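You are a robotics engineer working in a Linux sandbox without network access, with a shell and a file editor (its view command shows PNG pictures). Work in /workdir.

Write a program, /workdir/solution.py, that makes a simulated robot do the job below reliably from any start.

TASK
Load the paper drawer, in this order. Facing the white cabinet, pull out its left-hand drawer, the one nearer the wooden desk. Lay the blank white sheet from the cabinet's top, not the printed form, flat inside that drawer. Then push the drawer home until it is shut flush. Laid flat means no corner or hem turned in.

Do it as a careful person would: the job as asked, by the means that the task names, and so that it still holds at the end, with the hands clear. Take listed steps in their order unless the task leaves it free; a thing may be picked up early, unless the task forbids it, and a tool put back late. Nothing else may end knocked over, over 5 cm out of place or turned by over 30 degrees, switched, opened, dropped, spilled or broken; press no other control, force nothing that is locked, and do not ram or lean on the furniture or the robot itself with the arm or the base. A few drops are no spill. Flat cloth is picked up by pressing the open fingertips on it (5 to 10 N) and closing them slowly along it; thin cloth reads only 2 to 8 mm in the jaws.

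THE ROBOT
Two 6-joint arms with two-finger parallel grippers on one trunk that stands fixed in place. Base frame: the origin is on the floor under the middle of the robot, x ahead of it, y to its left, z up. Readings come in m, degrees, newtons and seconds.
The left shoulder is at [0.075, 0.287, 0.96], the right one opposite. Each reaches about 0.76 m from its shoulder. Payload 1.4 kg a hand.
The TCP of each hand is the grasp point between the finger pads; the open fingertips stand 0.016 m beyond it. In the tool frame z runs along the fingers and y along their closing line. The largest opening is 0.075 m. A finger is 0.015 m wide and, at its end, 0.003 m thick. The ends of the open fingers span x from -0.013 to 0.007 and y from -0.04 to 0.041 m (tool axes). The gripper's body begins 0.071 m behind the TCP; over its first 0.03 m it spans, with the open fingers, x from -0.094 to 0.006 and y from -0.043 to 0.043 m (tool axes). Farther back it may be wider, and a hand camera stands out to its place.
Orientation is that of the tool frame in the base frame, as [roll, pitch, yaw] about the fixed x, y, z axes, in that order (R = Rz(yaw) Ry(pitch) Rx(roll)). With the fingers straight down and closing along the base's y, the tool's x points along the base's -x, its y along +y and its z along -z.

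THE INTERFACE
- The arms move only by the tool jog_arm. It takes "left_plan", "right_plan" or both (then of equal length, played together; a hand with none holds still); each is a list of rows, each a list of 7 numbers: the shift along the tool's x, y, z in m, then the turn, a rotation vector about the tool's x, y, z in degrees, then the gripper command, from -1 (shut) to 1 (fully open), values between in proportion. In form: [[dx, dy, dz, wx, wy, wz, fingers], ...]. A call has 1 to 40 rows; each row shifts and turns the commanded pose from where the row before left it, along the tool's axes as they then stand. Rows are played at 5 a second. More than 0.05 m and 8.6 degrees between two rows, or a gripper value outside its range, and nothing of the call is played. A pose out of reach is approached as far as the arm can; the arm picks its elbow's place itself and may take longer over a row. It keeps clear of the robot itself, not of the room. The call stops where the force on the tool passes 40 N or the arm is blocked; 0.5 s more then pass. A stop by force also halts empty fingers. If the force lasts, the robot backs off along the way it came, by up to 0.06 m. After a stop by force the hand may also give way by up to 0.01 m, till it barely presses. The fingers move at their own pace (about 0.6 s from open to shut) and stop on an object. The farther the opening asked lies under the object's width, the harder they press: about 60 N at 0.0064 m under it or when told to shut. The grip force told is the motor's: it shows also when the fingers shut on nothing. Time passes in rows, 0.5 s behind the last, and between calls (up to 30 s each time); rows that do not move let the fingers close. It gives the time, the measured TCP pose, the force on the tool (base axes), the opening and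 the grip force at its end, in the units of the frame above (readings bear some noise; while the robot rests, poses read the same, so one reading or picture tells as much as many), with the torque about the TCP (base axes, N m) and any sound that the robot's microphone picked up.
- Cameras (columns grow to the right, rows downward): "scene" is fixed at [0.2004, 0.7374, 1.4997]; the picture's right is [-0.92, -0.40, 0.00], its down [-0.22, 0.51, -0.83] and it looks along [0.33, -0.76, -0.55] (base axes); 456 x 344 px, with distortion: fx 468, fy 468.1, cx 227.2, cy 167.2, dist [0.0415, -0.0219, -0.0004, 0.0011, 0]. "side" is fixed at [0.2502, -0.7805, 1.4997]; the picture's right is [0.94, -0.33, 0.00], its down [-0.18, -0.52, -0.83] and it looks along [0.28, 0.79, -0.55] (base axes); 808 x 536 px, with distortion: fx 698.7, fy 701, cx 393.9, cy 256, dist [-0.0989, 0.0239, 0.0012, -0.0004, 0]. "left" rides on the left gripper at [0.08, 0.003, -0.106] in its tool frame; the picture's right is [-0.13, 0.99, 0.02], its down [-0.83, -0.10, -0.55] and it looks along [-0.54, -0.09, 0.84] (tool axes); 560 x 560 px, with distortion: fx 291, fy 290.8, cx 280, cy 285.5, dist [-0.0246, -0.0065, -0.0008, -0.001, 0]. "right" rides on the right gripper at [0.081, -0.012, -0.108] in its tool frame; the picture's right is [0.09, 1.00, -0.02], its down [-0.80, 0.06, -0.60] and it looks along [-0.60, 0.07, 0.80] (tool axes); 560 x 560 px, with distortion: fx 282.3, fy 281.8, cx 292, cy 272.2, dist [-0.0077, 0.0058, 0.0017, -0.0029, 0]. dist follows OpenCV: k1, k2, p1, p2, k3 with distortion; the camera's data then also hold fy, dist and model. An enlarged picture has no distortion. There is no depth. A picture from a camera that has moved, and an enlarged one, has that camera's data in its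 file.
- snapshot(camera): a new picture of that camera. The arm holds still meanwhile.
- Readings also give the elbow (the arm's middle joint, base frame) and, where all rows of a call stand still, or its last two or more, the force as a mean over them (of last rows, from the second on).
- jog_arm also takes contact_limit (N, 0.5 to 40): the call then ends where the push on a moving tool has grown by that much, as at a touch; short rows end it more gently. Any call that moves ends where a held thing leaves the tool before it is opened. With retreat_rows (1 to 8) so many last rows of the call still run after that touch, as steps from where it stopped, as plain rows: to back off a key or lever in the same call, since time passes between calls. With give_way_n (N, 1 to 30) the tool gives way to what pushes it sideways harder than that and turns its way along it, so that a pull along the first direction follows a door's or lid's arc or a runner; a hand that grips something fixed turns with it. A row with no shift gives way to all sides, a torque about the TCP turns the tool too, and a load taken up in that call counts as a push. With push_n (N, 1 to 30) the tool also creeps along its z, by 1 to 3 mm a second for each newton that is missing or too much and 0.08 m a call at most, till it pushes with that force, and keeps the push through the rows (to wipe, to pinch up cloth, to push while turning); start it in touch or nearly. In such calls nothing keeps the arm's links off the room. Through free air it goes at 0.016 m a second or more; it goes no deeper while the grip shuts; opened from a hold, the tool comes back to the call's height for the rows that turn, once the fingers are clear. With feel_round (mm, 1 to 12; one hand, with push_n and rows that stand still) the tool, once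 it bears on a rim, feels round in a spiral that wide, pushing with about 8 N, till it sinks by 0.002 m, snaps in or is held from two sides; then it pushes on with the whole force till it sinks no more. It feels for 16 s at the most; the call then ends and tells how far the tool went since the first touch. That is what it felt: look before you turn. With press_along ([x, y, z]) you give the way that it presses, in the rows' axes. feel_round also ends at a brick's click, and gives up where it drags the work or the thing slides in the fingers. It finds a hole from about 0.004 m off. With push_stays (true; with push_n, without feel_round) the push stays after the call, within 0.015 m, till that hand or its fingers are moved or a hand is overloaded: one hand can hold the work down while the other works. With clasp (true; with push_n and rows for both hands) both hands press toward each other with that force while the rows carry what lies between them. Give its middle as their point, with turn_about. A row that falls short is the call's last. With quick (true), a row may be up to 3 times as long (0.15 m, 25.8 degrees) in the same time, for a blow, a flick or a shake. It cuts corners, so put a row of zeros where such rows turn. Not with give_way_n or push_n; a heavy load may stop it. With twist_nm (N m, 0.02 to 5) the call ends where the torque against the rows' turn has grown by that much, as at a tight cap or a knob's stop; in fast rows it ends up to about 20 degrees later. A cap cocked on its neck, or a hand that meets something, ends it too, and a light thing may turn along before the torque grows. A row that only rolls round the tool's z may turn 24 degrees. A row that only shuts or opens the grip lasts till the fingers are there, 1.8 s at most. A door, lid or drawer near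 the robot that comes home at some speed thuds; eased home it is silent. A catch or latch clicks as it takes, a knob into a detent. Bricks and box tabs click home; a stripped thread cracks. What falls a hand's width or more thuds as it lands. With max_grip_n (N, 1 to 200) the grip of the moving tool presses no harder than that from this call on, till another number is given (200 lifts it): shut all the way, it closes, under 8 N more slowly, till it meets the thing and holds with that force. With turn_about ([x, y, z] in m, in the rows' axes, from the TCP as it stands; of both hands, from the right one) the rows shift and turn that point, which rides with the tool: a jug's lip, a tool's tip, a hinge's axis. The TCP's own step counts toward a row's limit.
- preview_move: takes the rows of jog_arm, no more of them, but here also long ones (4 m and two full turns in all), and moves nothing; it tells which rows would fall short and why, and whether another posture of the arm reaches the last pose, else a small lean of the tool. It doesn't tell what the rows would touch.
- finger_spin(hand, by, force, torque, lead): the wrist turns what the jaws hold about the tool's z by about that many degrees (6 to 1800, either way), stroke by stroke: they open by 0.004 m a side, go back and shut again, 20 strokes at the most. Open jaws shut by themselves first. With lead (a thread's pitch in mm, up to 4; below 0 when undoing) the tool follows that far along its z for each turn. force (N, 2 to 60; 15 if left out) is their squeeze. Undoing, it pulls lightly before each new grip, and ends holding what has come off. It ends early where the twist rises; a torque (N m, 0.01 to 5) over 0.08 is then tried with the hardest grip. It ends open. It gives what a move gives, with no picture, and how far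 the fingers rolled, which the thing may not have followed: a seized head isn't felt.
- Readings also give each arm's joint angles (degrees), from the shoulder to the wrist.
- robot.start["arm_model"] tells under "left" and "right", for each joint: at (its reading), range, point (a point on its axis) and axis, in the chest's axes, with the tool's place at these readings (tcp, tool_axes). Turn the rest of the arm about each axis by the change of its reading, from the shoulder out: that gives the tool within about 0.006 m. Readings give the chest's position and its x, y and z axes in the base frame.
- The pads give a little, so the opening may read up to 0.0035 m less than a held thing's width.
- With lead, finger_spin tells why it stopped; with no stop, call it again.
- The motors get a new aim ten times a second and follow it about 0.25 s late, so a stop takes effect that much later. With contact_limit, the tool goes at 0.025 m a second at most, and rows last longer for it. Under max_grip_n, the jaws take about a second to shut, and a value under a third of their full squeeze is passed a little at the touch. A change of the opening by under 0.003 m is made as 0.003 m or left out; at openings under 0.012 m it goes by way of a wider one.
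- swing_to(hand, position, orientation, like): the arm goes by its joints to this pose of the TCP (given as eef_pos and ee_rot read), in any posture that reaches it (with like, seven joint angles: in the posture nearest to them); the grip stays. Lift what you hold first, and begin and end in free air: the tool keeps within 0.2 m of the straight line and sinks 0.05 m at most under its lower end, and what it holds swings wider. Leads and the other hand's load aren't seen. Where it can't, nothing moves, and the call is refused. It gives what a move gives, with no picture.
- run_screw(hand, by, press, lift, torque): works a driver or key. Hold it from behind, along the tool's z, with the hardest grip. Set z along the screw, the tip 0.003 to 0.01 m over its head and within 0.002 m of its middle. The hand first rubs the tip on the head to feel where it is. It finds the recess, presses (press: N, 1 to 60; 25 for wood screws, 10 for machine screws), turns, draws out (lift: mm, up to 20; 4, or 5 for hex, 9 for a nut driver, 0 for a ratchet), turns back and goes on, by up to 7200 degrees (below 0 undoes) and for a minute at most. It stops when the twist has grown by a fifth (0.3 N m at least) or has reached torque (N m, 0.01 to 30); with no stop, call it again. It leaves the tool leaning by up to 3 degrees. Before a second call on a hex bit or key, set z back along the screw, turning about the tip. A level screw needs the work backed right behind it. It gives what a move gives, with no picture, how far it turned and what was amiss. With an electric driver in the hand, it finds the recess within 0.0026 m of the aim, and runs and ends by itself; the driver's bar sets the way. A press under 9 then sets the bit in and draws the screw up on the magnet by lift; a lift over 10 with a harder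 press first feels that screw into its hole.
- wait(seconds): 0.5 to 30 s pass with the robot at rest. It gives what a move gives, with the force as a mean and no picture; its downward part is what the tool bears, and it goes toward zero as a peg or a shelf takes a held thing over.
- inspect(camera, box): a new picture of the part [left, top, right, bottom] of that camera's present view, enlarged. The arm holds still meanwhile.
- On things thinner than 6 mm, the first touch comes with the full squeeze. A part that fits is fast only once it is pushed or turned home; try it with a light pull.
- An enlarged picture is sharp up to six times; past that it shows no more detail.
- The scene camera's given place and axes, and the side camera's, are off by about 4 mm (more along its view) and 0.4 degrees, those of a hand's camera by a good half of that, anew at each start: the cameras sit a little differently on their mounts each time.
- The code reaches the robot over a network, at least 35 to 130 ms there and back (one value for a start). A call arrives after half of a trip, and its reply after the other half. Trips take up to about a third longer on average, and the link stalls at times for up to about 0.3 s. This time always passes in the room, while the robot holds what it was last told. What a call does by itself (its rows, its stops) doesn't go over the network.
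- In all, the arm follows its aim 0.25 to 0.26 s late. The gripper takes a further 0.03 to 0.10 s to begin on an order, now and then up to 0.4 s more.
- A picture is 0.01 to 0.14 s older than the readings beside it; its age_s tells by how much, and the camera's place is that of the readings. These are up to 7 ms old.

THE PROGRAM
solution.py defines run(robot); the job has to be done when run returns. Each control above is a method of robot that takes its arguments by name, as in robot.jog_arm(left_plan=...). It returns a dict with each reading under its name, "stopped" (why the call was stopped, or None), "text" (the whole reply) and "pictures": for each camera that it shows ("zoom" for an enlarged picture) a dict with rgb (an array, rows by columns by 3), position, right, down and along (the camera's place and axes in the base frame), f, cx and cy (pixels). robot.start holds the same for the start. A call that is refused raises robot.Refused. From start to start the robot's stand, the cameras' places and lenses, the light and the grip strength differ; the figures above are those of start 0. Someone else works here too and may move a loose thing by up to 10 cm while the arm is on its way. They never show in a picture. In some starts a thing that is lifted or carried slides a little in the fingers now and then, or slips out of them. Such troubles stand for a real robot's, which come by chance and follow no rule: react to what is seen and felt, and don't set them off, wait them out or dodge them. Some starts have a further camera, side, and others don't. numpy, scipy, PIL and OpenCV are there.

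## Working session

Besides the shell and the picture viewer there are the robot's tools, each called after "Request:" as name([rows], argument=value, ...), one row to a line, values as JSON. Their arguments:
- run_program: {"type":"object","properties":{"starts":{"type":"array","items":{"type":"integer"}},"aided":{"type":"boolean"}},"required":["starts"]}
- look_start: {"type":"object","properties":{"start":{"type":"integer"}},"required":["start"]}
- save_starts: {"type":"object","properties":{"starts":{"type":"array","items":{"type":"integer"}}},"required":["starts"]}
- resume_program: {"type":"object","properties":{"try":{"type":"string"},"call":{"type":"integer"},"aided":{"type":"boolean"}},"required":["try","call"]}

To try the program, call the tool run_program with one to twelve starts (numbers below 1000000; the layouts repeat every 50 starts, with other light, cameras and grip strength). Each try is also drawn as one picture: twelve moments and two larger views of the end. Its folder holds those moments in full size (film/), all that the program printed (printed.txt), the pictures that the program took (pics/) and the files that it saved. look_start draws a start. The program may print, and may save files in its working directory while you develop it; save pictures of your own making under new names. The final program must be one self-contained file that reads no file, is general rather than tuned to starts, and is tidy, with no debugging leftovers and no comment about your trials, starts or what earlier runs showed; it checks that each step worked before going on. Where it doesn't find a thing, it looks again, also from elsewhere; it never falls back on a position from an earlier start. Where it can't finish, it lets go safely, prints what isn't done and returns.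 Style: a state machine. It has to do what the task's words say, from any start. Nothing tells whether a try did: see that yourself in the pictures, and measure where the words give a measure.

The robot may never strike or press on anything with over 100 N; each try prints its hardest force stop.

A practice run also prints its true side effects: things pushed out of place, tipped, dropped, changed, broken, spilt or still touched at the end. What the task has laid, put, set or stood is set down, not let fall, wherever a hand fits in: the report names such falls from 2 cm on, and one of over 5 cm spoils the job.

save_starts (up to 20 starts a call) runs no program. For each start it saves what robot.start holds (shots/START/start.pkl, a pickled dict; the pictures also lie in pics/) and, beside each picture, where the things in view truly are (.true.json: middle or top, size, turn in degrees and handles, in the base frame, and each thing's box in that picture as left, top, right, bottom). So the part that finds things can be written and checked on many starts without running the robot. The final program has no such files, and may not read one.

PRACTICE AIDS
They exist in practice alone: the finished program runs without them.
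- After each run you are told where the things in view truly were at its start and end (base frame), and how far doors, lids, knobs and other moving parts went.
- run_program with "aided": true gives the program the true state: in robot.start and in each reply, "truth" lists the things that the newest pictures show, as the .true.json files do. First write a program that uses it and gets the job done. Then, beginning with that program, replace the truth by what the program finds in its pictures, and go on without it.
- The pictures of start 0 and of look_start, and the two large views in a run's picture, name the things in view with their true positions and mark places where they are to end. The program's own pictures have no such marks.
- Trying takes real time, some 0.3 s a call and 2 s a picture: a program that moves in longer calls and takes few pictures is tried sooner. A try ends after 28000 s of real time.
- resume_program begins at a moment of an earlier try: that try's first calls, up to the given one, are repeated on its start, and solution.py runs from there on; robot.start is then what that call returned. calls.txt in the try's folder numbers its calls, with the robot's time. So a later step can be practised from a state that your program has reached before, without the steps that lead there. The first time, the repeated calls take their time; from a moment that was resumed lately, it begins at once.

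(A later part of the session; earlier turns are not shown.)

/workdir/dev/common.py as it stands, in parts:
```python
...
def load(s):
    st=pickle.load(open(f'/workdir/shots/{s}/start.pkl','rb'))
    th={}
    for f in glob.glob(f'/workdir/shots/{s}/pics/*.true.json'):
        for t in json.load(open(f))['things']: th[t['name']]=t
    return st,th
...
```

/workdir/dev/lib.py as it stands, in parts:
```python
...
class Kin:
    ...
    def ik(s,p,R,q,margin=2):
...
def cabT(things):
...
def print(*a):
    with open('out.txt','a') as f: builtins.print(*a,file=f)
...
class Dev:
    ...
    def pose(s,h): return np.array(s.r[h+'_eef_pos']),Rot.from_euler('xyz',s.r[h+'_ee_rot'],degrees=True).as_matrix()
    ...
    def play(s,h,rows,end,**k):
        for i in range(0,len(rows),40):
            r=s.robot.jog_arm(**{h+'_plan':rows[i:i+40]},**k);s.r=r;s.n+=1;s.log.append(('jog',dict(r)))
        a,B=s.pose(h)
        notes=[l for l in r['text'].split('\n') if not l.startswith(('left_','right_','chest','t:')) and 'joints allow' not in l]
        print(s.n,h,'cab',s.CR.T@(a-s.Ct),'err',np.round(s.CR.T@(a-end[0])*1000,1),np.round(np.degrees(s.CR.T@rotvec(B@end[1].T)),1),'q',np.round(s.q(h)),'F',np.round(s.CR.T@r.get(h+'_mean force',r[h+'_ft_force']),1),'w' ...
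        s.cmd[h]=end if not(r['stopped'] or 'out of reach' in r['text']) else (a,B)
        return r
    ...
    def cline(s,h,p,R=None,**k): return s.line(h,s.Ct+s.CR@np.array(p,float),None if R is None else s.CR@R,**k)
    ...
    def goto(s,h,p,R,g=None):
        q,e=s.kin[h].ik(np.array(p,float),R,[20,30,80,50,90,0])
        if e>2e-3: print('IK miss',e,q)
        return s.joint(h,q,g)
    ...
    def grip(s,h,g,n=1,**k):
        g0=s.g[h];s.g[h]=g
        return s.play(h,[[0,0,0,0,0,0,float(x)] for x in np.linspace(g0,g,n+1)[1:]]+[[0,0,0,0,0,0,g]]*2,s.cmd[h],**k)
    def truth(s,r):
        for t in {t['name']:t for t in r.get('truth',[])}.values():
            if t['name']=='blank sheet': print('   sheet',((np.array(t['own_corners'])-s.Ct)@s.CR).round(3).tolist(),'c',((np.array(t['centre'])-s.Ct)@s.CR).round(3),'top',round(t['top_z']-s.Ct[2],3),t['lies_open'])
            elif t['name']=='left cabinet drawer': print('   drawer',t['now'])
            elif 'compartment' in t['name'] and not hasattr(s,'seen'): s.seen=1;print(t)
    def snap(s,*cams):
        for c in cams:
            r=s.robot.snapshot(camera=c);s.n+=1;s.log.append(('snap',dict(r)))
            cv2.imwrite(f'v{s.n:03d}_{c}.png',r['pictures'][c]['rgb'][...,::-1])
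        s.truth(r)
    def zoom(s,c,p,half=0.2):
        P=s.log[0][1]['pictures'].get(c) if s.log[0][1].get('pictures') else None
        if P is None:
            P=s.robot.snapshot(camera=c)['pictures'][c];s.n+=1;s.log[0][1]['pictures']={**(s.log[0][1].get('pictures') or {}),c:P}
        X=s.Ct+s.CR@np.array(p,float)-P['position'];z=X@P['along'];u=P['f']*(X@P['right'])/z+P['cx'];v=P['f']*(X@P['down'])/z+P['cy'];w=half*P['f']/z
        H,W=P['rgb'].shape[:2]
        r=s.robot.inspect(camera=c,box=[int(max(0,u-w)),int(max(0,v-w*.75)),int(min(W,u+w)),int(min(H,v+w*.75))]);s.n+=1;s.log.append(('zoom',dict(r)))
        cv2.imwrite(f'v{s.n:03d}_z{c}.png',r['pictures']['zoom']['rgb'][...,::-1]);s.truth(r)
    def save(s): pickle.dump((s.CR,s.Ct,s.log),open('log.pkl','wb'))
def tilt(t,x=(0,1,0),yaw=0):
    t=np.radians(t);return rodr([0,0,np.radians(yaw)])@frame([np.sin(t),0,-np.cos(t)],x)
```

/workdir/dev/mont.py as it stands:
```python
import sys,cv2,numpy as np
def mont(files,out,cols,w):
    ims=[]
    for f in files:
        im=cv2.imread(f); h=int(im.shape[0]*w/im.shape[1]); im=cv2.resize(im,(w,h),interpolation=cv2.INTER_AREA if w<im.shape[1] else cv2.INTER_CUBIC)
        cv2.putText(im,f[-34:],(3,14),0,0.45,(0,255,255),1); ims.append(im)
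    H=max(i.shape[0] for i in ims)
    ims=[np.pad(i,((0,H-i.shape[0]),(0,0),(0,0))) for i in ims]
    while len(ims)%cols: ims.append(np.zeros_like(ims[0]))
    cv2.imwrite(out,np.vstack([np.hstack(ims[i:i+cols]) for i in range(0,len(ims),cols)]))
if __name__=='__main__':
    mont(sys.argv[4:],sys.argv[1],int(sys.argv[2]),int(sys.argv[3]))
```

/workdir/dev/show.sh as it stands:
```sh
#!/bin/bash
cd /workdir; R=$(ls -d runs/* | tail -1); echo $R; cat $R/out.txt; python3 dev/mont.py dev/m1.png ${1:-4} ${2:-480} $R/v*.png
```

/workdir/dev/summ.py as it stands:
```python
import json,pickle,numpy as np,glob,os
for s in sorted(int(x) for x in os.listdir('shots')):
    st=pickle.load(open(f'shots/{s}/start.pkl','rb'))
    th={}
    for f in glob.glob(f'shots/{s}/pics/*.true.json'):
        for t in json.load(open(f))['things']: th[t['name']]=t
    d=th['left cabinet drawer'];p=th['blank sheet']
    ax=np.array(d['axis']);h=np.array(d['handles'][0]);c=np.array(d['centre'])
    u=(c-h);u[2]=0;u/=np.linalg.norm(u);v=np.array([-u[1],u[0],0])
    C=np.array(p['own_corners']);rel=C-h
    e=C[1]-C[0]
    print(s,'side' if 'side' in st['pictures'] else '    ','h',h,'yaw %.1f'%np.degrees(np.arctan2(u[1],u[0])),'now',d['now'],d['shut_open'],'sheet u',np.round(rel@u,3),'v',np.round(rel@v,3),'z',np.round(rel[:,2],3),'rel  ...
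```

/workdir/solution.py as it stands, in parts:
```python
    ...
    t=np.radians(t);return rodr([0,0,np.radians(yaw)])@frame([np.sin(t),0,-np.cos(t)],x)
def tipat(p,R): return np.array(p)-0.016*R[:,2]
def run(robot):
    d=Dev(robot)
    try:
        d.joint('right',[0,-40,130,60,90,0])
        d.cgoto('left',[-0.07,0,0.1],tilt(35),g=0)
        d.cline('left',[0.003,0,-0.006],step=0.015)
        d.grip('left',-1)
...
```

```bash
/workdir/dev/show.sh 5 380
```

```text
runs/007_start0
1 right cab [-0.3409 -0.2514  0.2488] err [ 1.4 -0.1  1.7] [-0.1 -0.2 -0.2] q [  0. -40. 130.  60.  90.   0.] F [1.6 0.8 3.8] w 0.075  
2 left cab [-0.0705  0.0015  0.1036] err [-0.5  1.5  3.6] [-0.4  0.4  0.2] q [ 48.  52.  67.  39. 117. -41.] F [-0.5  1.2  1.2] w 0.038  
3 left cab [ 0.0009 -0.0001  0.0011] err [-2.1 -0.1  7.1] [ 0.1 -0.2  0.2] q [ 43.  75.  48.  33. 116. -47.] F [-7.8  7.9  2.6] w 0.038  
4 left cab [ 0.0022 -0.0004  0.0021] err [-0.8 -0.4  8.1] [-0.1 -0.8  0.5] q [ 43.  75.  48.  32. 116. -47.] F [-4.7  5.2  2.1] w 0.0097  
5 left cab [-0.2733 -0.      0.0057] err [36.7 -0.   9.7] [ 0.5 -8.7  0.7] q [ 67.  49.  92.  34. 110. -17.] F [ 5.9 -2.7  0.1] w 0.0097  
6 left cab [-0.2693  0.0003  0.0056] err [2.7 0.3 5.6] [ 0.3 -1.3  0.9] q [ 67.  49.  92.  33. 110. -17.] F [-0.7  0.5  3.3] w 0.0097  
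7 left cab [-0.27   -0.0008  0.0041] err [ 2.  -0.8  4.1] [-0.1 -1.   0.4] q [ 67.  49.  92.  32. 110. -18.] F [ 0.4 -1.2  1. ] w 0.0298  
8 left cab [-0.2796  0.0045  0.0522] err [ 2.4  4.5 -7.8] [ 1.2 -0.1 -0. ] q [ 68.  43.  91.  41. 110. -17.] F [ 0.9  1.1 -4.2] w 0.0298  
9 left cab [-0.2804  0.0024  0.1521] err [ 1.6  2.4 -7.9] [ 1.2 -0.  -0. ] q [ 68.  35.  80.  60. 110. -17.] F [ 0.5  0.2 -2.3] w 0.0298  
IK miss 0.09765746962440378 [ 36.9571  85.6879  18.      49.2479 123.5891 -62.8969]
10 left cab [0.0432 0.0167 0.0618] err [-28.8 -25.7   5.7] [ 0.   2.6 -3. ] q [ 40.  82.  23.  50. 122. -62.] F [-9.5 -0.8  4.5] w 0.0  
   drawer 0.2702
   sheet [[0.072, -0.151, 0.116], [0.281, -0.138, 0.112], [0.263, 0.159, 0.112], [0.053, 0.145, 0.116]] c [0.167 0.004 0.113] top 0.116 1.0
{'name': 'left cabinet drawer compartment', 'top': [0.541, -0.015, 0.686], 'size': [0.362, 0.396], 'yaw': -84.0}
12 left cab [0.0448 0.0199 0.0559] err [-72.1  19.9 -73.3] [ 0.4  3.2 -2.8] q [ 40.  84.  20.  52. 122. -62.] F [-9.2  0.2  2.7] w 0.0  ['left hand out of reach, approached as far as the arm can: row 1 (row 1: the arm is stretched; short by 0.008 m and 0.0 degrees)']
13 left cab [0.0449 0.0199 0.0561] err [-72.   19.9 -63.1] [-0.  -0.1 -0. ] q [ 40.  84.  20.  52. 122. -62.] F [-7.1 -4.3  1.9] w 0.0  ['left hand out of reach, approached as far as the arm can: row 1 (row 1: the arm is stretched; short by 0.008 m and 0.0 degrees)']
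14 left cab [0.045  0.02   0.0562] err [-71.9  20.  -58. ] [0.  0.1 0. ] q [ 40.  84.  20.  52. 122. -62.] F [-9.1 -0.7  1.1] w 0.0  ['left hand out of reach, approached as far as the arm can: row 1 (row 1: the arm is stretched; short by 0.008 m and 0.0 degrees)']
15 left cab [0.0445 0.0209 0.056 ] err [-72.4  20.9 -53.2] [ 0.1  0.2 -0.1] q [ 40.  84.  19.  53. 122. -62.] F [-9.3 -1.1  1.7] w 0.0  ['left hand out of reach, approached as far as the arm can: row 1 (row 1: the arm is stretched; short by 0.008 m and 0.0 degrees)']
16 left cab [0.0446 0.021  0.055 ] err [-72.3  21.  -49.2] [ 0.   0.3 -0. ] q [ 40.  84.  19.  53. 122. -62.] F [-10.2  -1.1   2.5] w 0.0  ['left hand out of reach, approached as far as the arm can: row 1 (row 1: the arm is stretched; short by 0.009 m and 0.0 degrees)']
17 left cab [0.0444 0.0213 0.0548] err [-72.5  21.3 -44.4] [ 0.   0.2 -0.1] q [ 40.  85.  18.  54. 122. -62.] F [-9.9 -2.1  1.5] w 0.0  ['left hand out of reach, approached as far as the arm can: row 1 (row 1: the arm is stretched; short by 0.009 m and 0.0 degrees)']
   drawer 0.2702
   sheet [[0.072, -0.151, 0.116], [0.281, -0.138, 0.112], [0.263, 0.159, 0.112], [0.053, 0.145, 0.116]] c [0.167 0.004 0.113] top 0.116 1.0
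   drawer 0.2702
   sheet [[0.072, -0.151, 0.116], [0.281, -0.138, 0.112], [0.263, 0.159, 0.112], [0.053, 0.145, 0.116]] c [0.167 0.004 0.113] top 0.116 1.0
20 left cab [0.0442 0.0212 0.0548] err [-32.7  21.2 -44.4] [-0.1  0.1 -0.1] q [ 40.  85.  18.  54. 121. -62.] F [-10.7  -0.6   1.3] w 0.0  ['left hand out of reach, approached as far as the arm can: row 1 (row 1: the arm is stretched; short by 0.004 m and 0.0 degrees)']
   drawer 0.2702
   sheet [[0.072, -0.151, 0.116], [0.281, -0.138, 0.112], [0.263, 0.159, 0.112], [0.053, 0.145, 0.116]] c [0.167 0.004 0.113] top 0.116 1.0
22 left cab [0.0425 0.0221 0.0553] err [  5.6  22.1 -43.9] [ 0.   0.9 -0.1] q [ 40.  85.  18.  55. 121. -62.] F [-9.2  0.4 -1.1] w 0.0  ['left hand out of reach, approached as far as the arm can: row 3 (row 3: the arm is stretched; short by 0.006 m and 0.0 degrees)']
   drawer 0.2702
   sheet [[0.072, -0.151, 0.116], [0.281, -0.138, 0.112], [0.263, 0.159, 0.112], [0.053, 0.145, 0.116]] c [0.167 0.004 0.113] top 0.116 1.0
   drawer 0.2702
   sheet [[0.072, -0.151, 0.116], [0.281, -0.138, 0.112], [0.263, 0.159, 0.112], [0.053, 0.145, 0.116]] c [0.167 0.004 0.113] top 0.116 1.0
25 left cab [0.04   0.0239 0.0596] err [   3.1   23.9 -109.6] [-0.3  1.3 -0. ] q [ 40.  84.  18.  57. 120. -62.] F [-9.   1.1 -1.9] w 0.0  ['left hand out of reach, approached as far as the arm can: row 2 (row 2: the arm is stretched; short by 0.01 m and 0.0 degrees)']
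26 left cab [-0.0579  0.0087  0.1804] err [22.1  8.7 20.4] [-1.7 -6.8  2.8] q [ 54.  50. 100. -54. 153. -82.] F [ 1.2 -0.8  3.1] w 0.0484  
   drawer 0.2702
   sheet [[0.072, -0.151, 0.116], [0.281, -0.138, 0.112], [0.263, 0.159, 0.112], [0.053, 0.145, 0.116]] c [0.167 0.004 0.113] top 0.116 1.0
28 left cab [-0.027   0.0113  0.131 ] err [23.  11.3 21. ] [-0.5 -6.3  3.1] q [ 51.  60.  94. -57. 150. -83.] F [-3.5  5.4  5.1] w 0.0484  
   drawer 0.2702
   sheet [[0.072, -0.151, 0.116], [0.281, -0.138, 0.112], [0.263, 0.159, 0.112], [0.053, 0.145, 0.116]] c [0.167 0.004 0.113] top 0.116 1.0
   drawer 0.2702
   sheet [[0.072, -0.151, 0.116], [0.281, -0.138, 0.112], [0.263, 0.159, 0.112], [0.053, 0.145, 0.116]] c [0.167 0.004 0.113] top 0.116 1.0
   drawer 0.2702
   sheet [[0.072, -0.151, 0.116], [0.281, -0.138, 0.112], [0.263, 0.159, 0.112], [0.053, 0.145, 0.116]] c [0.167 0.004 0.113] top 0.116 1.0
```

View /workdir/dev/m1.png

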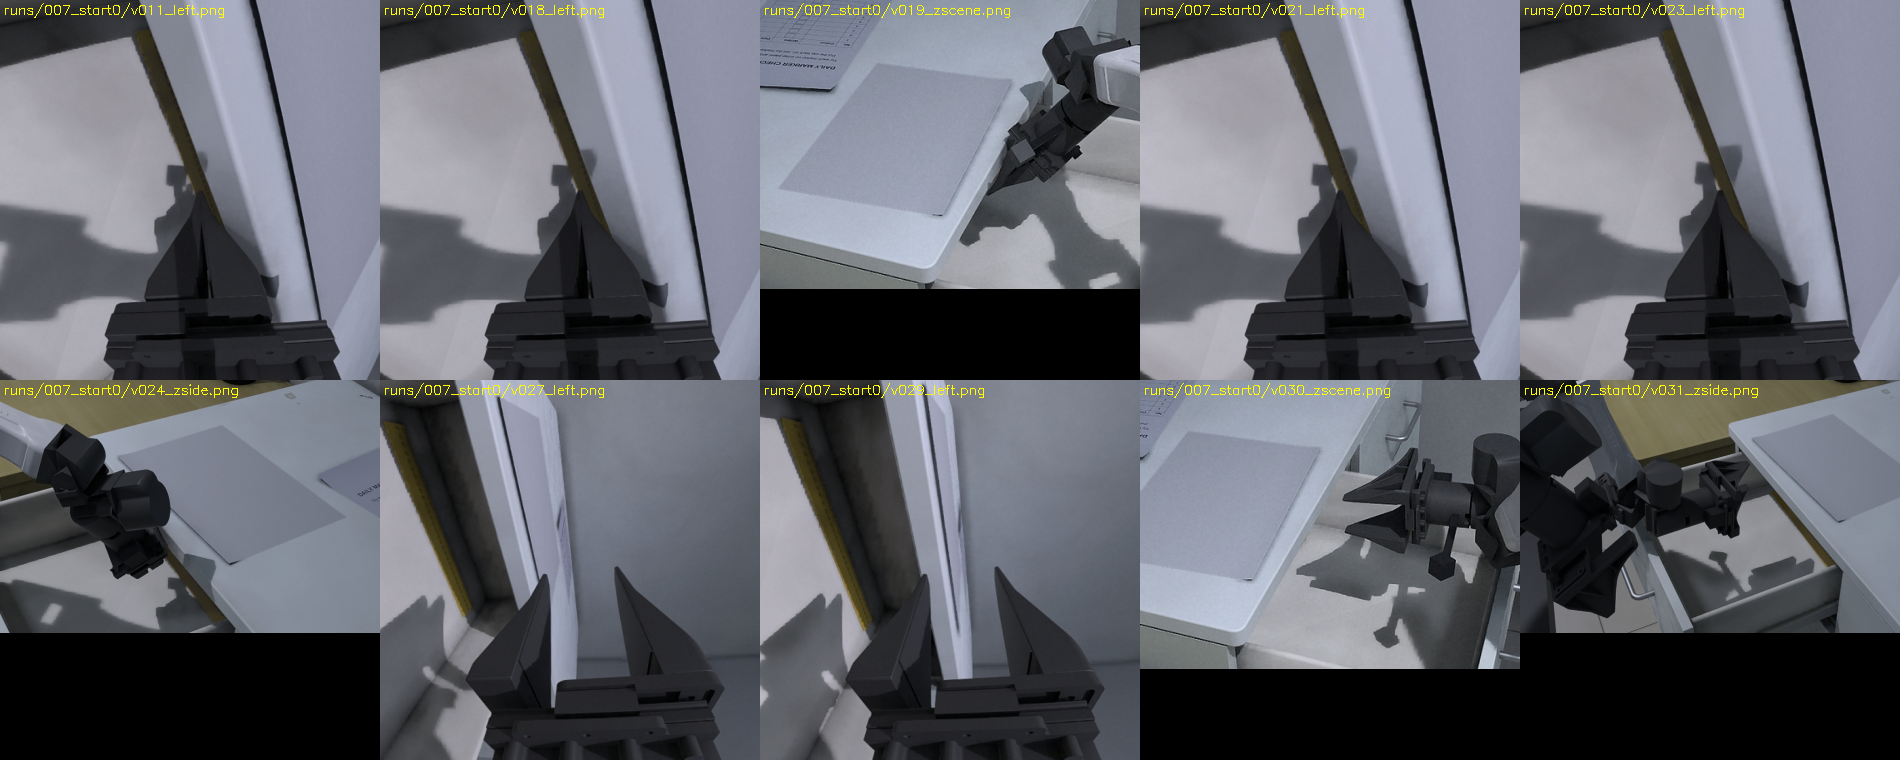

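```bash
cd /workdir; sed -i "s/if e>2e-3: print('IK miss',e,q)/if e>2e-3: raise RuntimeError(f'IK miss {e} {q}')/" dev/lib.py
cat > dev/t2.py <<'E'
from common import load
from lib import *
from builtins import print
def best(K,CR,Ct,v,t,roll,z=0.111,yawoff=0):
    base=K.pt[0];q=np.array([20,30,80,50,90,0.]);last=None
    for u in np.arange(-0.1,0.3,0.005):
        p=Ct+CR@[u,v,z];az=np.degrees(np.arctan2(*(p-base)[[1,0]]))
        R=tilt(t,roll,az+yawoff)
        q,e=K.ik(p-0.016*R[:,2],R,q)
        if e>1e-3 or q[2]<26: break
        last=u
    return last if last is not None else -1
for s in (0,4,6,8,9,16,17,28,32,7):
    st,th=load(s);CR,Ct=cabT(th.values())
    for h,sg in(('left',1),('right',-1)):
        K=Kin(st,h)
        print(s,h,' | '.join(' '.join('%4d'%(1000*best(K,CR,Ct,v*sg,t,roll)) for v in(0,0.06) for t in(50,60,70)) for roll in((-1,0,0),(0,sg,0),(0,-sg,0))))
E
cd dev; python3 t2.py
```

```text
0 left  130  175  210  165  205  240 |  170  200  225  200  230  255 |  170  200  225  200  230  255
0 right  130  170  200  150  190  220 |  165  195  215  185  210  230 |  165  195  215  180  210  230
4 left  120  160  190  140  180  210 |  155  185  205  175  205  225 |  155  185  205  175  205  225
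4 right  160  200  230  185  225  255 |  195  225  245  220  250  270 |  195  225  245  220  250  270
6 left   90  130  160  115  155  185 |  125  155  175  150  180  200 |  125  155  175  150  180  200
6 right   60  100  130   85  120  150 |   95  125  145  115  145  165 |   95  125  145  115  145  165
8 left   35   70  100   30   70   95 |   65   95  115   60   90  110 |   65   95  115   60   90  110
8 right  230  280  295  280  295  295 |  270  295  295  295  295  295 |  270  295  295  295  295  295
9 left    0   35   65   -9   30   60 |   30   60   80   25   55   75 |   30   60   80   25   55   75
9 right  180  235  275  240  285  295 |  230  270  295  280  295  295 |  230  270  295  280  295  295
16 left   25   60   90   20   60   90 |   55   85  105   55   80  100 |   55   85  105   55   80  100
16 right  200  250  290  250  295  295 |  245  280  295  290  295  295 |  245  280  295  290  295  295
17 left  185  225  255  210  250  280 |  220  250  270  245  275  295 |  220  250  270  245  275  295
17 right  185  225  255  210  250  280 |  220  250  270  240  270  290 |  220  250  270  240  270  290
28 left  115  160  195  150  190  225 |  155  185  210  185  220  240 |  155  185  210  185  220  240
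28 right  155  195  225  175  210  240 |  190  220  240  205  235  255 |  190  220  240  205  235  255
32 left   10   45   75   10   45   75 |   40   70   90   40   70   90 |   40   70   90   40   70   90
32 right  210  255  295  255  295  295 |  250  285  295  295  295  295 |  250  285  295  295  295  295
7 left  205  250  280  230  270  295 |  240  275  295  265  295  295 |  240  275  295  265  295  295
7 right  140  180  210  165  200  235 |  175  205  225  195  230  250 |  175  205  225  195  230  250
```

Request:
save_starts(starts=[40,41,42,43,44,45,46,47,48,49,56,58,59,66,82,106,108,109,116,132])

```text
shots/40: start.pkl, pics/000_scene.true.json, pics/000_right.true.json, pics/000_left.true.json, pics/000_side.true.json
shots/41: start.pkl, pics/000_scene.true.json, pics/000_right.true.json, pics/000_left.true.json, pics/000_side.true.json
shots/42: start.pkl, pics/000_scene.true.json, pics/000_right.true.json, pics/000_left.true.json, pics/000_side.true.json
shots/43: start.pkl, pics/000_scene.true.json, pics/000_right.true.json, pics/000_left.true.json, pics/000_side.true.json
shots/44: start.pkl, pics/000_scene.true.json, pics/000_right.true.json, pics/000_left.true.json, pics/000_side.true.json
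shots/45: start.pkl, pics/000_scene.true.json, pics/000_right.true.json, pics/000_left.true.json, pics/000_side.true.json
shots/46: start.pkl, pics/000_scene.true.json, pics/000_right.true.json, pics/000_left.true.json, pics/000_side.true.json
shots/47: start.pkl, pics/000_scene.true.json, pics/000_right.true.json, pics/000_left.true.json, pics/000_side.true.json
shots/48: start.pkl, pics/000_scene.true.json, pics/000_right.true.json, pics/000_left.true.json, pics/000_side.true.json
shots/49: start.pkl, pics/000_scene.true.json, pics/000_right.true.json, pics/000_left.true.json, pics/000_side.true.json
shots/56: start.pkl, pics/000_scene.true.json, pics/000_right.true.json, pics/000_left.true.json, pics/000_side.true.json
shots/58: start.pkl, pics/000_scene.true.json, pics/000_right.true.json, pics/000_left.true.json, pics/000_side.true.json
shots/59: start.pkl, pics/000_scene.true.json, pics/000_right.true.json, pics/000_left.true.json, pics/000_side.true.json
shots/66: start.pkl, pics/000_scene.true.json, pics/000_right.true.json, pics/000_left.true.json, pics/000_side.true.json
shots/82: start.pkl, pics/000_scene.true.json, pics/000_right.true.json, pics/000_left.true.json, pics/000_side.true.json
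shots/106: start.pkl, pics/000_scene.true.json, pics/000_right.true.json, pics/000_left.true.json, pics/000_side.true.json
shots/108: start.pkl, pics/000_scene.true.json, pics/000_right.true.json, pics/000_left.true.json, pics/000_side.true.json
shots/109: start.pkl, pics/000_scene.true.json, pics/000_right.true.json, pics/000_left.true.json, pics/000_side.true.json
shots/116: start.pkl, pics/000_scene.true.json, pics/000_right.true.json, pics/000_left.true.json, pics/000_side.true.json
shots/132: start.pkl, pics/000_scene.true.json, pics/000_right.true.json, pics/000_left.true.json, pics/000_side.true.json
```

```bash
cd /workdir; python3 dev/summ.py | tail -20 | sed 's/now 0.0 \[0.0, 0.33\]//; s/z \[[^]]*\]//' | cut -c1-200
```

```text
40 side h [0.546 0.033 0.735] yaw 1.4  sheet u [0.072 0.282 0.263 0.054] v [-0.151 -0.138  0.159  0.145]  rel yaw 3.5 0.210 0.297 2 [ 0.1677 -0.6106  1.5902] (344, 456, 3)
41 side h [ 0.52  -0.001  0.737] yaw -1.4  sheet u [0.072 0.282 0.262 0.053] v [-0.151 -0.138  0.159  0.145]  rel yaw 3.6 0.210 0.297 2 [0.5604 0.8822 1.9395] (344, 456, 3)
42 side h [0.518 0.007 0.752] yaw 2.6  sheet u [0.071 0.281 0.262 0.053] v [-0.151 -0.138  0.158  0.146]  rel yaw 3.7 0.210 0.297 2 [ 0.2927 -0.7311  1.576 ] (344, 456, 3)
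43 side h [0.528 0.029 0.735] yaw 0.3  sheet u [0.071 0.28  0.262 0.053] v [-0.151 -0.138  0.159  0.146]  rel yaw 3.5 0.210 0.298 2 [0.4448 0.7529 1.6036] (344, 456, 3)
44 side h [0.503 0.005 0.751] yaw -6.8  sheet u [0.073 0.281 0.262 0.053] v [-0.151 -0.137  0.159  0.145]  rel yaw 3.8 0.209 0.297 2 [0.2978 0.6137 1.5096] (344, 456, 3)
45 side h [0.525 0.033 0.746] yaw 3.1  sheet u [0.072 0.281 0.263 0.053] v [-0.151 -0.139  0.158  0.145]  rel yaw 3.4 0.209 0.297 2 [ 0.3819 -0.7591  1.5267] (344, 456, 3)
46 side h [ 0.542 -0.062  0.751] yaw 0.0  sheet u [0.072 0.281 0.263 0.054] v [-0.151 -0.138  0.158  0.145]  rel yaw 3.6 0.209 0.297 2 [ 0.1473 -0.7091  1.5918] (344, 456, 3)
47 side h [0.532 0.015 0.744] yaw 0.6  sheet u [0.072 0.282 0.264 0.053] v [-0.151 -0.139  0.158  0.145]  rel yaw 3.2 0.211 0.298 2 [0.4818 0.8588 1.4637] (344, 456, 3)
48 side h [ 0.545 -0.008  0.747] yaw -1.1  sheet u [0.072 0.281 0.264 0.054] v [-0.151 -0.138  0.158  0.146]  rel yaw 3.3 0.209 0.297 2 [ 0.3286 -0.714   1.6067] (344, 456, 3)
49 side h [0.546 0.007 0.753] yaw -0.9  sheet u [0.073 0.282 0.263 0.053] v [-0.151 -0.137  0.159  0.145]  rel yaw 3.9 0.209 0.296 2 [-0.0781  1.0161  1.5929] (344, 456, 3)
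56 side h [0.608 0.024 0.746] yaw 4.3  sheet u [0.071 0.28  0.263 0.054] v [-0.151 -0.138  0.158  0.145]  rel yaw 3.4 0.210 0.297 2 [ 0.4961 -0.5818  1.7178] (344, 456, 3)
58 side h [ 0.573 -0.11   0.739] yaw -39.6  sheet u [0.072 0.281 0.263 0.053] v [-0.151 -0.138  0.159  0.146]  rel yaw 3.7 0.210 0.297 2 [0.9308 0.6182 1.3991] (344, 456, 3)
59 side h [ 0.611 -0.114  0.751] yaw -41.8  sheet u [0.072 0.281 0.264 0.054] v [-0.151 -0.139  0.158  0.145]  rel yaw 3.4 0.209 0.298 2 [1.2811 0.7778 1.565 ] (344, 456, 3)
66 side h [ 0.589 -0.102  0.747] yaw -38.1  sheet u [0.072 0.281 0.263 0.053] v [-0.151 -0.138  0.158  0.146]  rel yaw 3.6 0.210 0.297 3 [0.6958 0.2951 1.6967] (344, 456, 3)
82 side h [ 0.587 -0.13   0.74 ] yaw -38.5  sheet u [0.073 0.282 0.262 0.053] v [-0.151 -0.137  0.159  0.146]  rel yaw 3.6 0.210 0.297 3 [0.3786 0.4155 1.5954] (344, 456, 3)
106 side h [0.608 0.024 0.746] yaw 4.0  sheet u [0.072 0.281 0.262 0.053] v [-0.15  -0.137  0.159  0.146]  rel yaw 3.7 0.210 0.297 2 [ 0.5762 -0.7272  1.5896] (344, 456, 3)
108 side h [ 0.573 -0.11   0.739] yaw -39.6  sheet u [0.072 0.281 0.263 0.053] v [-0.151 -0.138  0.159  0.146]  rel yaw 3.7 0.210 0.297 2 [0.3397 0.5706 1.5559] (344, 456, 3)
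109 side h [ 0.611 -0.114  0.751] yaw -41.8  sheet u [0.072 0.281 0.264 0.054] v [-0.151 -0.139  0.158  0.145]  rel yaw 3.4 0.209 0.298 2 [1.3646 0.6932 1.6258] (344, 456, 3)
116 side h [ 0.589 -0.102  0.747] yaw -38.1  sheet u [0.072 0.281 0.263 0.053] v [-0.151 -0.138  0.158  0.146]  rel yaw 3.6 0.210 0.297 2 [0.2295 0.3515 1.7052] (344, 456, 3)
132 side h [ 0.587 -0.13   0.74 ] yaw -38.5  sheet u [0.073 0.282 0.262 0.053] v [-0.151 -0.137  0.159  0.146]  rel yaw 3.6 0.210 0.297 3 [0.98   0.4137 1.3898] (344, 456, 3)
```

```bash
cd /workdir; python3 - <<'E'
s=open('dev/lib.py').read()
s=s.replace("""        a,B=s.pose(h)
        notes""","""        return s.report(h,r,end)
    def swing(s,h,p,R):
        p=s.Ct+s.CR@np.array(p,float);R=s.CR@R
        r=s.robot.swing_to(hand=h,position=p.tolist(),orientation=Rot.from_matrix(R).as_euler('xyz',degrees=True).tolist(),like=s.r[h+'_joint angles']);s.r=r;s.n+=1;s.log.append(('jog',dict(r)))
        return s.report(h,r,(p,R))
    def report(s,h,r,end):
        a,B=s.pose(h)
        notes""")
s=s.replace("print(s.n,h,'cab'","print(s.n,r['t'],h[0],'cab'").replace("        s.truth(r)\n    def zoom","        s.truth(r)\n    def zoom").replace("['rgb'][...,::-1]);s.truth(r)","['rgb'][...,::-1])")
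s+='''
def tipat(p,R): return np.array(p)-0.016*R[:,2]
def resumed(robot,start):
    import json
    st=pickle.load(open(f'/workdir/shots/{start}/start.pkl','rb'))
    return Dev(robot,cabT(json.load(open(f'/workdir/shots/{start}/pics/000_scene.true.json'))['things']),st)
'''
open('dev/lib.py','w').write(s)
E
cat > dev/e.py <<'E'
def run(robot):
    d=resumed(robot,0)
    try:
        R=tilt(55,yaw=-30)
        d.swing('left',tipat([0.13,0,0.17],R),R);d.grip('left',-1);d.snap('left')
        d.cline('left',tipat([0.13,0,0.12],R),step=0.01)
        for z in (0.11,0.105,0.1,0.095,0.09):
            d.cline('left',tipat([0.13,0,z],R),step=0.01)
        d.snap('left');d.zoom('scene',[0.1,0,0.1],0.25)
        d.cline('left',tipat([0.09,0,0.09],R),step=0.005);d.snap('left')
        d.cline('left',tipat([0.05,0,0.09],R),step=0.005);d.snap('left');d.zoom('side',[0.1,0,0.1],0.25)
        d.cline('left',tipat([0.05,0,0.16],R),step=0.01)
        R=tilt(80)
        d.cline('left',[-0.08,0,0.16],R,g=0.3);d.snap('left')
        d.cline('left',[-0.05,0,0.11],R,g=0.3);d.snap('left');d.zoom('scene',[0.0,0,0.1],0.25);d.zoom('side',[-0.1,0,0.1],0.3)
    finally: d.save()
E
cat dev/lib.py dev/e.py > solution.py
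```

```text
(no output)
```

Request:
resume_program(try="007_start0", call=9, aided=true)

```text
start 0: the program ran to its end; ended at 42 s after 25 calls; force stops 0; side effects: none; picture: runs/009_start0/film.png
truly, at the start (base frame, m): left cabinet drawer middle [0.75, 0.007, 0.724], slid to 0.0 (shut 0.0, open 0.33); blank sheet middle [0.716, 0.008, 0.858], its own corners [[0.638, -0.156, 0.861], [0.845, -0.121, 0.857], [0.795, 0.172, 0.857], [0.588, 0.136, 0.861]], 100% lying open
truly, at the end (base frame, m): left cabinet drawer middle [0.482, -0.021, 0.724], slid to 0.2702 (shut 0.0, open 0.33); blank sheet middle [0.643, 0.002, 0.858], its own corners [[0.559, -0.159, 0.861], [0.767, -0.131, 0.857], [0.727, 0.163, 0.857], [0.519, 0.135, 0.859]], 100% lying open; left cabinet drawer compartment top [0.541, -0.015, 0.686], turned -84.0 degrees; ruler middle [0.67, -0.001, 0.688], turned -86.0 degrees
truly, parts that move: left cabinet drawer slides from 0 (shut) to 330 (open) mm: 0 at the start, 0 to 270.2 on the way, 270.2 at the end; left cabinet door turns from 0 (shut) to 100 (open) degrees: 0 at the start, 0 to 0 on the way, 0 at the end
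```

```bash
/workdir/dev/show.sh 5 380
```

```text
runs/009_start0
1 23.6 l cab [0.1236 0.0177 0.1848] err [ 4.9 11.2  5.6] [ 0.  -0.1  1.4] q [ 30.  54.  61.  10.  96. -86.] F [-9.9  8.7  0.2] w 0.0298  
2 24.9 l cab [0.1183 0.007  0.1861] err [-0.3  0.5  6.9] [-0.4 -0.3  0.2] q [ 31.  54.  61.  10.  96. -86.] F [ 0.4 -0.4  1.1] w 0.0  
   drawer 0.2702
   sheet [[0.072, -0.151, 0.116], [0.281, -0.138, 0.112], [0.263, 0.159, 0.112], [0.053, 0.145, 0.116]] c [0.167 0.004 0.113] top 0.116 1.0
{'name': 'left cabinet drawer compartment', 'top': [0.541, -0.015, 0.686], 'size': [0.362, 0.396], 'yaw': -84.0}
4 26.9 l cab [0.1194 0.0066 0.1394] err [ 0.7  0.  10.2] [-0.5 -0.5  0.2] q [ 31.  58.  65.   2.  96. -86.] F [-2.5  1.7  2.7] w 0.0  
5 27.9 l cab [0.1196 0.005  0.1295] err [ 1.  -1.6 10.3] [-0.5 -0.5  0.2] q [ 31.  59.  65.   1.  96. -86.] F [ 3.8 -2.4  0.8] w 0.0  
6 28.6 l cab [0.1189 0.0041 0.1236] err [ 0.3 -2.4  9.4] [-0.5 -0.5  0.1] q [ 31.  59.  65.  -0.  96. -86.] F [-5.   4.7  2.6] w 0.0  
7 29.4 l cab [0.1205 0.0049 0.1206] err [ 1.9 -1.7 11.4] [-0.7 -0.9  0.2] q [ 31.  60.  65.  -1.  96. -86.] F [-1.5  1.8  1.4] w 0.0  
8 30.2 l cab [0.1217 0.0036 0.12  ] err [ 3.  -2.9 15.8] [-1.1 -1.3  0.2] q [ 31.  60.  66.  -2.  96. -86.] F [-2.   1.4  2. ] w 0.0  
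9 31.0 l cab [0.1233 0.003  0.1195] err [ 4.7 -3.6 20.3] [-1.5 -1.9  0.2] q [ 31.  60.  66.  -3.  96. -86.] F [-0.9  0.9  3. ] w 0.0  
   drawer 0.2702
   sheet [[0.075, -0.153, 0.116], [0.285, -0.139, 0.112], [0.264, 0.158, 0.112], [0.055, 0.143, 0.116]] c [0.169 0.002 0.113] top 0.116 1.0
13 33.5 l cab [0.0911 0.0034 0.1191] err [12.4 -3.2 19.9] [-2.1 -3.8  0.4] q [ 33.  55.  79. -12.  98. -85.] F [ 2.  -1.5  2.1] w 0.0  
   drawer 0.2702
   sheet [[0.044, -0.151, 0.116], [0.254, -0.137, 0.112], [0.234, 0.159, 0.112], [0.026, 0.145, 0.116]] c [0.139 0.004 0.113] top 0.116 1.0
15 35.8 l cab [0.0523 0.0021 0.1189] err [13.7 -4.4 19.7] [-2.1 -3.7  0.3] q [ 36.  49.  90. -18. 101. -83.] F [ 4.3 -3.   0.1] w 0.0  
   drawer 0.2702
   sheet [[0.006, -0.153, 0.116], [0.216, -0.139, 0.112], [0.195, 0.158, 0.112], [-0.014, 0.144, 0.115]] c [0.101 0.003 0.113] top 0.116 1.0
19 38.3 l cab [0.04   0.009  0.1569] err [  1.3   2.4 -12.3] [0.9 0.4 0.2] q [ 37.  42.  88.  -4. 101. -83.] F [-3.5  3.7 -1.5] w 0.0  
20 40.1 l cab [-0.0781 -0.0011  0.163 ] err [ 1.9 -1.1  3. ] [-0.3  0.  -0.3] q [ 56.  47. 102. -38. 151. -72.] F [-0.6  0.1  2.7] w 0.0488  
   drawer 0.2702
   sheet [[-0.007, -0.145, 0.116], [0.203, -0.139, 0.112], [0.194, 0.157, 0.112], [-0.016, 0.152, 0.114]] c [0.093 0.006 0.113] top 0.116 1.0
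22 41.2 l cab [-0.0518 -0.0007  0.1139] err [-1.8 -0.7  3.9] [ 0.  -0.1  0.2] q [ 54.  57.  96. -44. 148. -73.] F [-2.7  3.7  3.3] w 0.0488  
   drawer 0.2702
   sheet [[-0.007, -0.145, 0.116], [0.203, -0.139, 0.112], [0.194, 0.157, 0.112], [-0.016, 0.152, 0.114]] c [0.093 0.006 0.113] top 0.116 1.0
```

View /workdir/dev/m1.png

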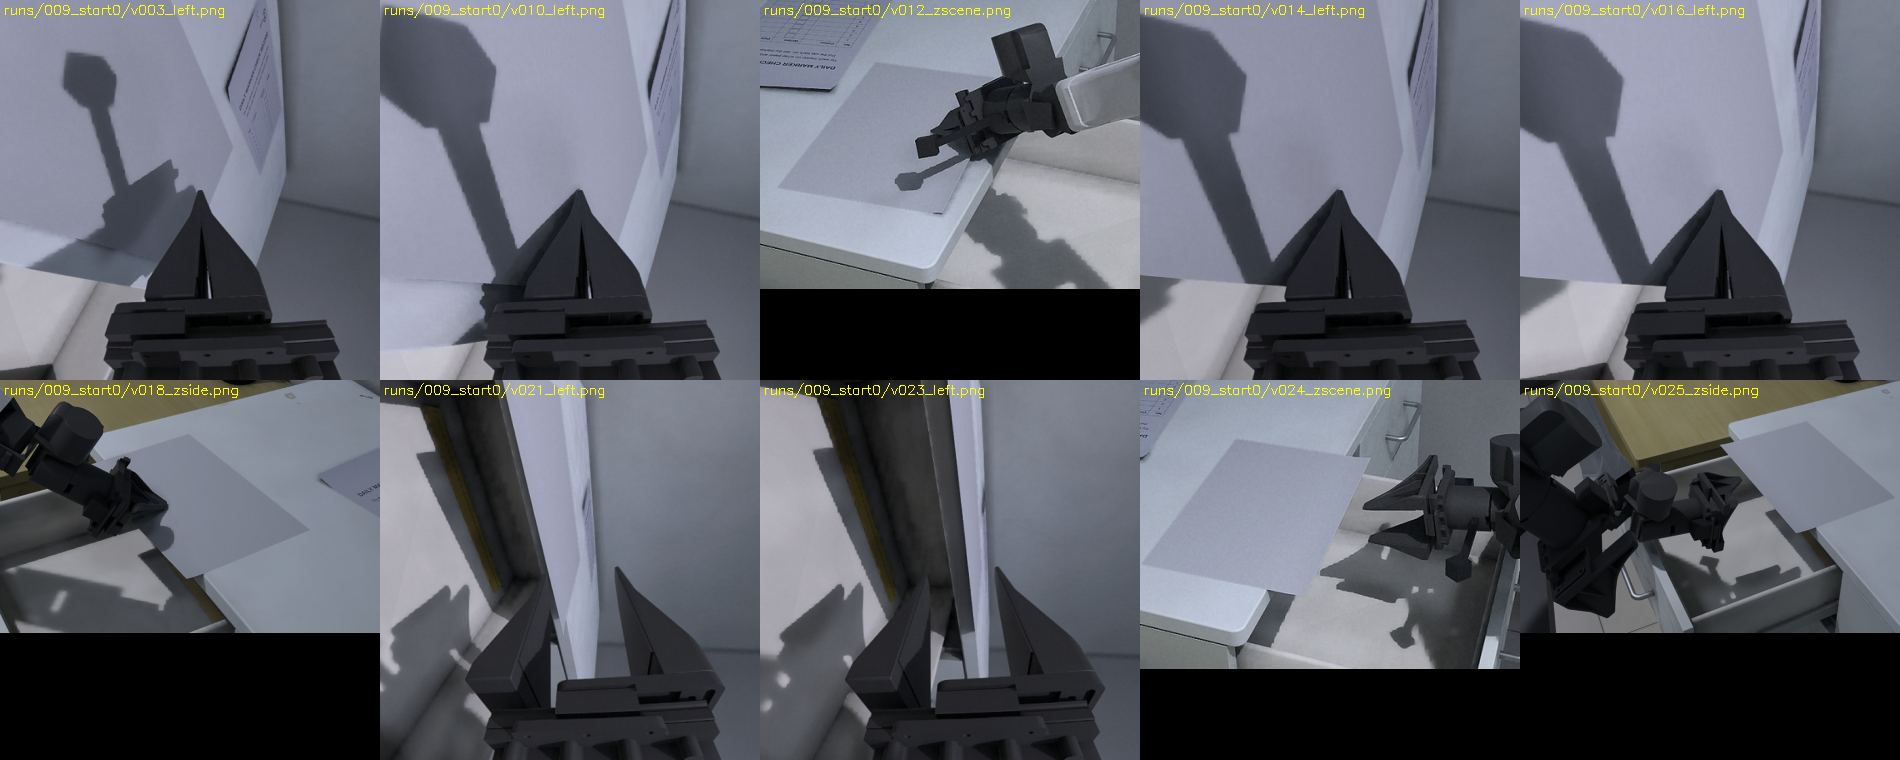

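```bash
cd /workdir; tail -5 runs/009_start0/calls.txt; cat > dev/e.py <<'E'
def run(robot):
    d=resumed(robot,0)
    def look(p=[-0.08,0,0.06]):
        d.snap('left');d.zoom('scene',p,0.3);d.zoom('side',p,0.3)
    try:
        R=tilt(80)
        d.cmd['left']=(d.Ct+d.CR@[-0.05,0,0.11],d.CR@R);d.g['left']=0.3
        d.cline('left',[0.0,0,0.108],R,step=0.01)
        d.grip('left',-1,5);look()
        d.cline('left',[-0.03,0,0.135],R,step=0.01);d.snap('left')
        d.cline('left',[-0.12,0,0.145],tilt(70),step=0.01);look()
        d.cline('left',[-0.17,0,0.145],tilt(50),step=0.01,ang=4);look()
        d.cline('left',[-0.15,0,0.1],tilt(45),step=0.01,ang=4);look()
    finally: d.save()
E
cat dev/lib.py dev/e.py > solution.py
```

```text
30 40.2 s snapshot
31 41.2 s jog_arm
32 41.3 s snapshot
33 41.4 s inspect
34 41.5 s inspect
```

Request:
resume_program(try="009_start0", call=31, aided=true)

```text
start 0: the program ran to its end; ended at 54 s after 21 calls; force stops 0; side effects: sheet blank is still touched; picture: runs/010_start0/film.png
truly, at the start (base frame, m): left cabinet drawer middle [0.75, 0.007, 0.724], slid to 0.0 (shut 0.0, open 0.33); blank sheet middle [0.716, 0.008, 0.858], its own corners [[0.638, -0.156, 0.861], [0.845, -0.121, 0.857], [0.795, 0.172, 0.857], [0.588, 0.136, 0.861]], 100% lying open
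truly, at the end (base frame, m): left cabinet drawer middle [0.482, -0.021, 0.724], slid to 0.2702 (shut 0.0, open 0.33); blank sheet middle [0.451, -0.02, 0.762], its own corners [[0.385, -0.173, 0.823], [0.541, -0.156, 0.686], [0.496, 0.135, 0.686], [0.342, 0.105, 0.823]], 68% lying open; left cabinet drawer compartment top [0.541, -0.015, 0.686], turned -84.0 degrees; ruler middle [0.67, -0.001, 0.688], turned -86.0 degrees
truly, parts that move: left cabinet drawer slides from 0 (shut) to 330 (open) mm: 0 at the start, 0 to 270.2 on the way, 270.2 at the end
```

```bash
/workdir/dev/show.sh 5 380
```

```text
runs/010_start0
1 43.0 l cab [-0.0016 -0.0009  0.1133] err [-1.6 -0.9  5.3] [-0.9 -0.6  0.2] q [ 49.  62.  87. -43. 144. -76.] F [-3.6  4.6  2.8] w 0.0488  
2 45.2 l cab [-0.0009 -0.0008  0.1118] err [-0.9 -0.8  3.8] [-0.3 -0.4  0.2] q [ 49.  62.  87. -42. 144. -76.] F [-2.4  2.5  1.8] w 0.0014  
   drawer 0.2702
   sheet [[-0.007, -0.145, 0.115], [0.203, -0.139, 0.112], [0.194, 0.157, 0.112], [-0.016, 0.152, 0.114]] c [0.093 0.006 0.112] top 0.115 1.0
{'name': 'left cabinet drawer compartment', 'top': [0.541, -0.015, 0.686], 'size': [0.362, 0.396], 'yaw': -84.0}
8 47.3 l cab [-0.0269 -0.0004  0.1284] err [ 3.1 -0.4 -6.6] [ 0.2  0.2 -0.3] q [ 51.  56.  93. -41. 146. -75.] F [ 5.4 -5.7 -5. ] w 0.0014  
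   drawer 0.2702
   sheet [[-0.032, -0.143, 0.126], [0.177, -0.138, 0.112], [0.169, 0.159, 0.112], [-0.04, 0.154, 0.127]] c [0.068 0.008 0.116] top 0.131 1.0
10 50.0 l cab [-0.1176 -0.001   0.1395] err [ 2.4 -1.  -5.5] [0.1 0.2 0.1] q [ 60.  43. 101. -11. 149. -52.] F [ 3.2 -5.6 -3.1] w 0.0014  
   drawer 0.2702
   sheet [[-0.122, -0.145, 0.136], [0.085, -0.139, 0.112], [0.075, 0.158, 0.112], [-0.132, 0.152, 0.134]] c [-0.024  0.007  0.118] top 0.141 1.0
14 52.1 l cab [-0.1664  0.0019  0.1394] err [ 3.6  1.9 -5.6] [ 1.2 -0.6  0.5] q [ 62.  38.  91.  28. 137. -31.] F [ 1.6 -3.5 -2.8] w 0.0014  
   drawer 0.2702
   sheet [[-0.201, -0.134, 0.114], [-0.084, -0.126, -0.059], [-0.124, 0.145, -0.059], [-0.232, 0.128, 0.118]] c [-0.134  0.005  0.044] top 0.146 0.48
18 54.0 l cab [-0.1494  0.0003  0.1034] err [0.6 0.3 3.4] [ 0.2 -0.6  0.4] q [ 59.  43.  89.  25. 131. -33.] F [-3.1  6.8  1.7] w 0.0014  
   drawer 0.2702
   sheet [[-0.182, -0.14, 0.079], [-0.025, -0.14, -0.059], [-0.039, 0.154, -0.059], [-0.194, 0.141, 0.079]] c [-0.1    0.005  0.017] top 0.107 0.68
```

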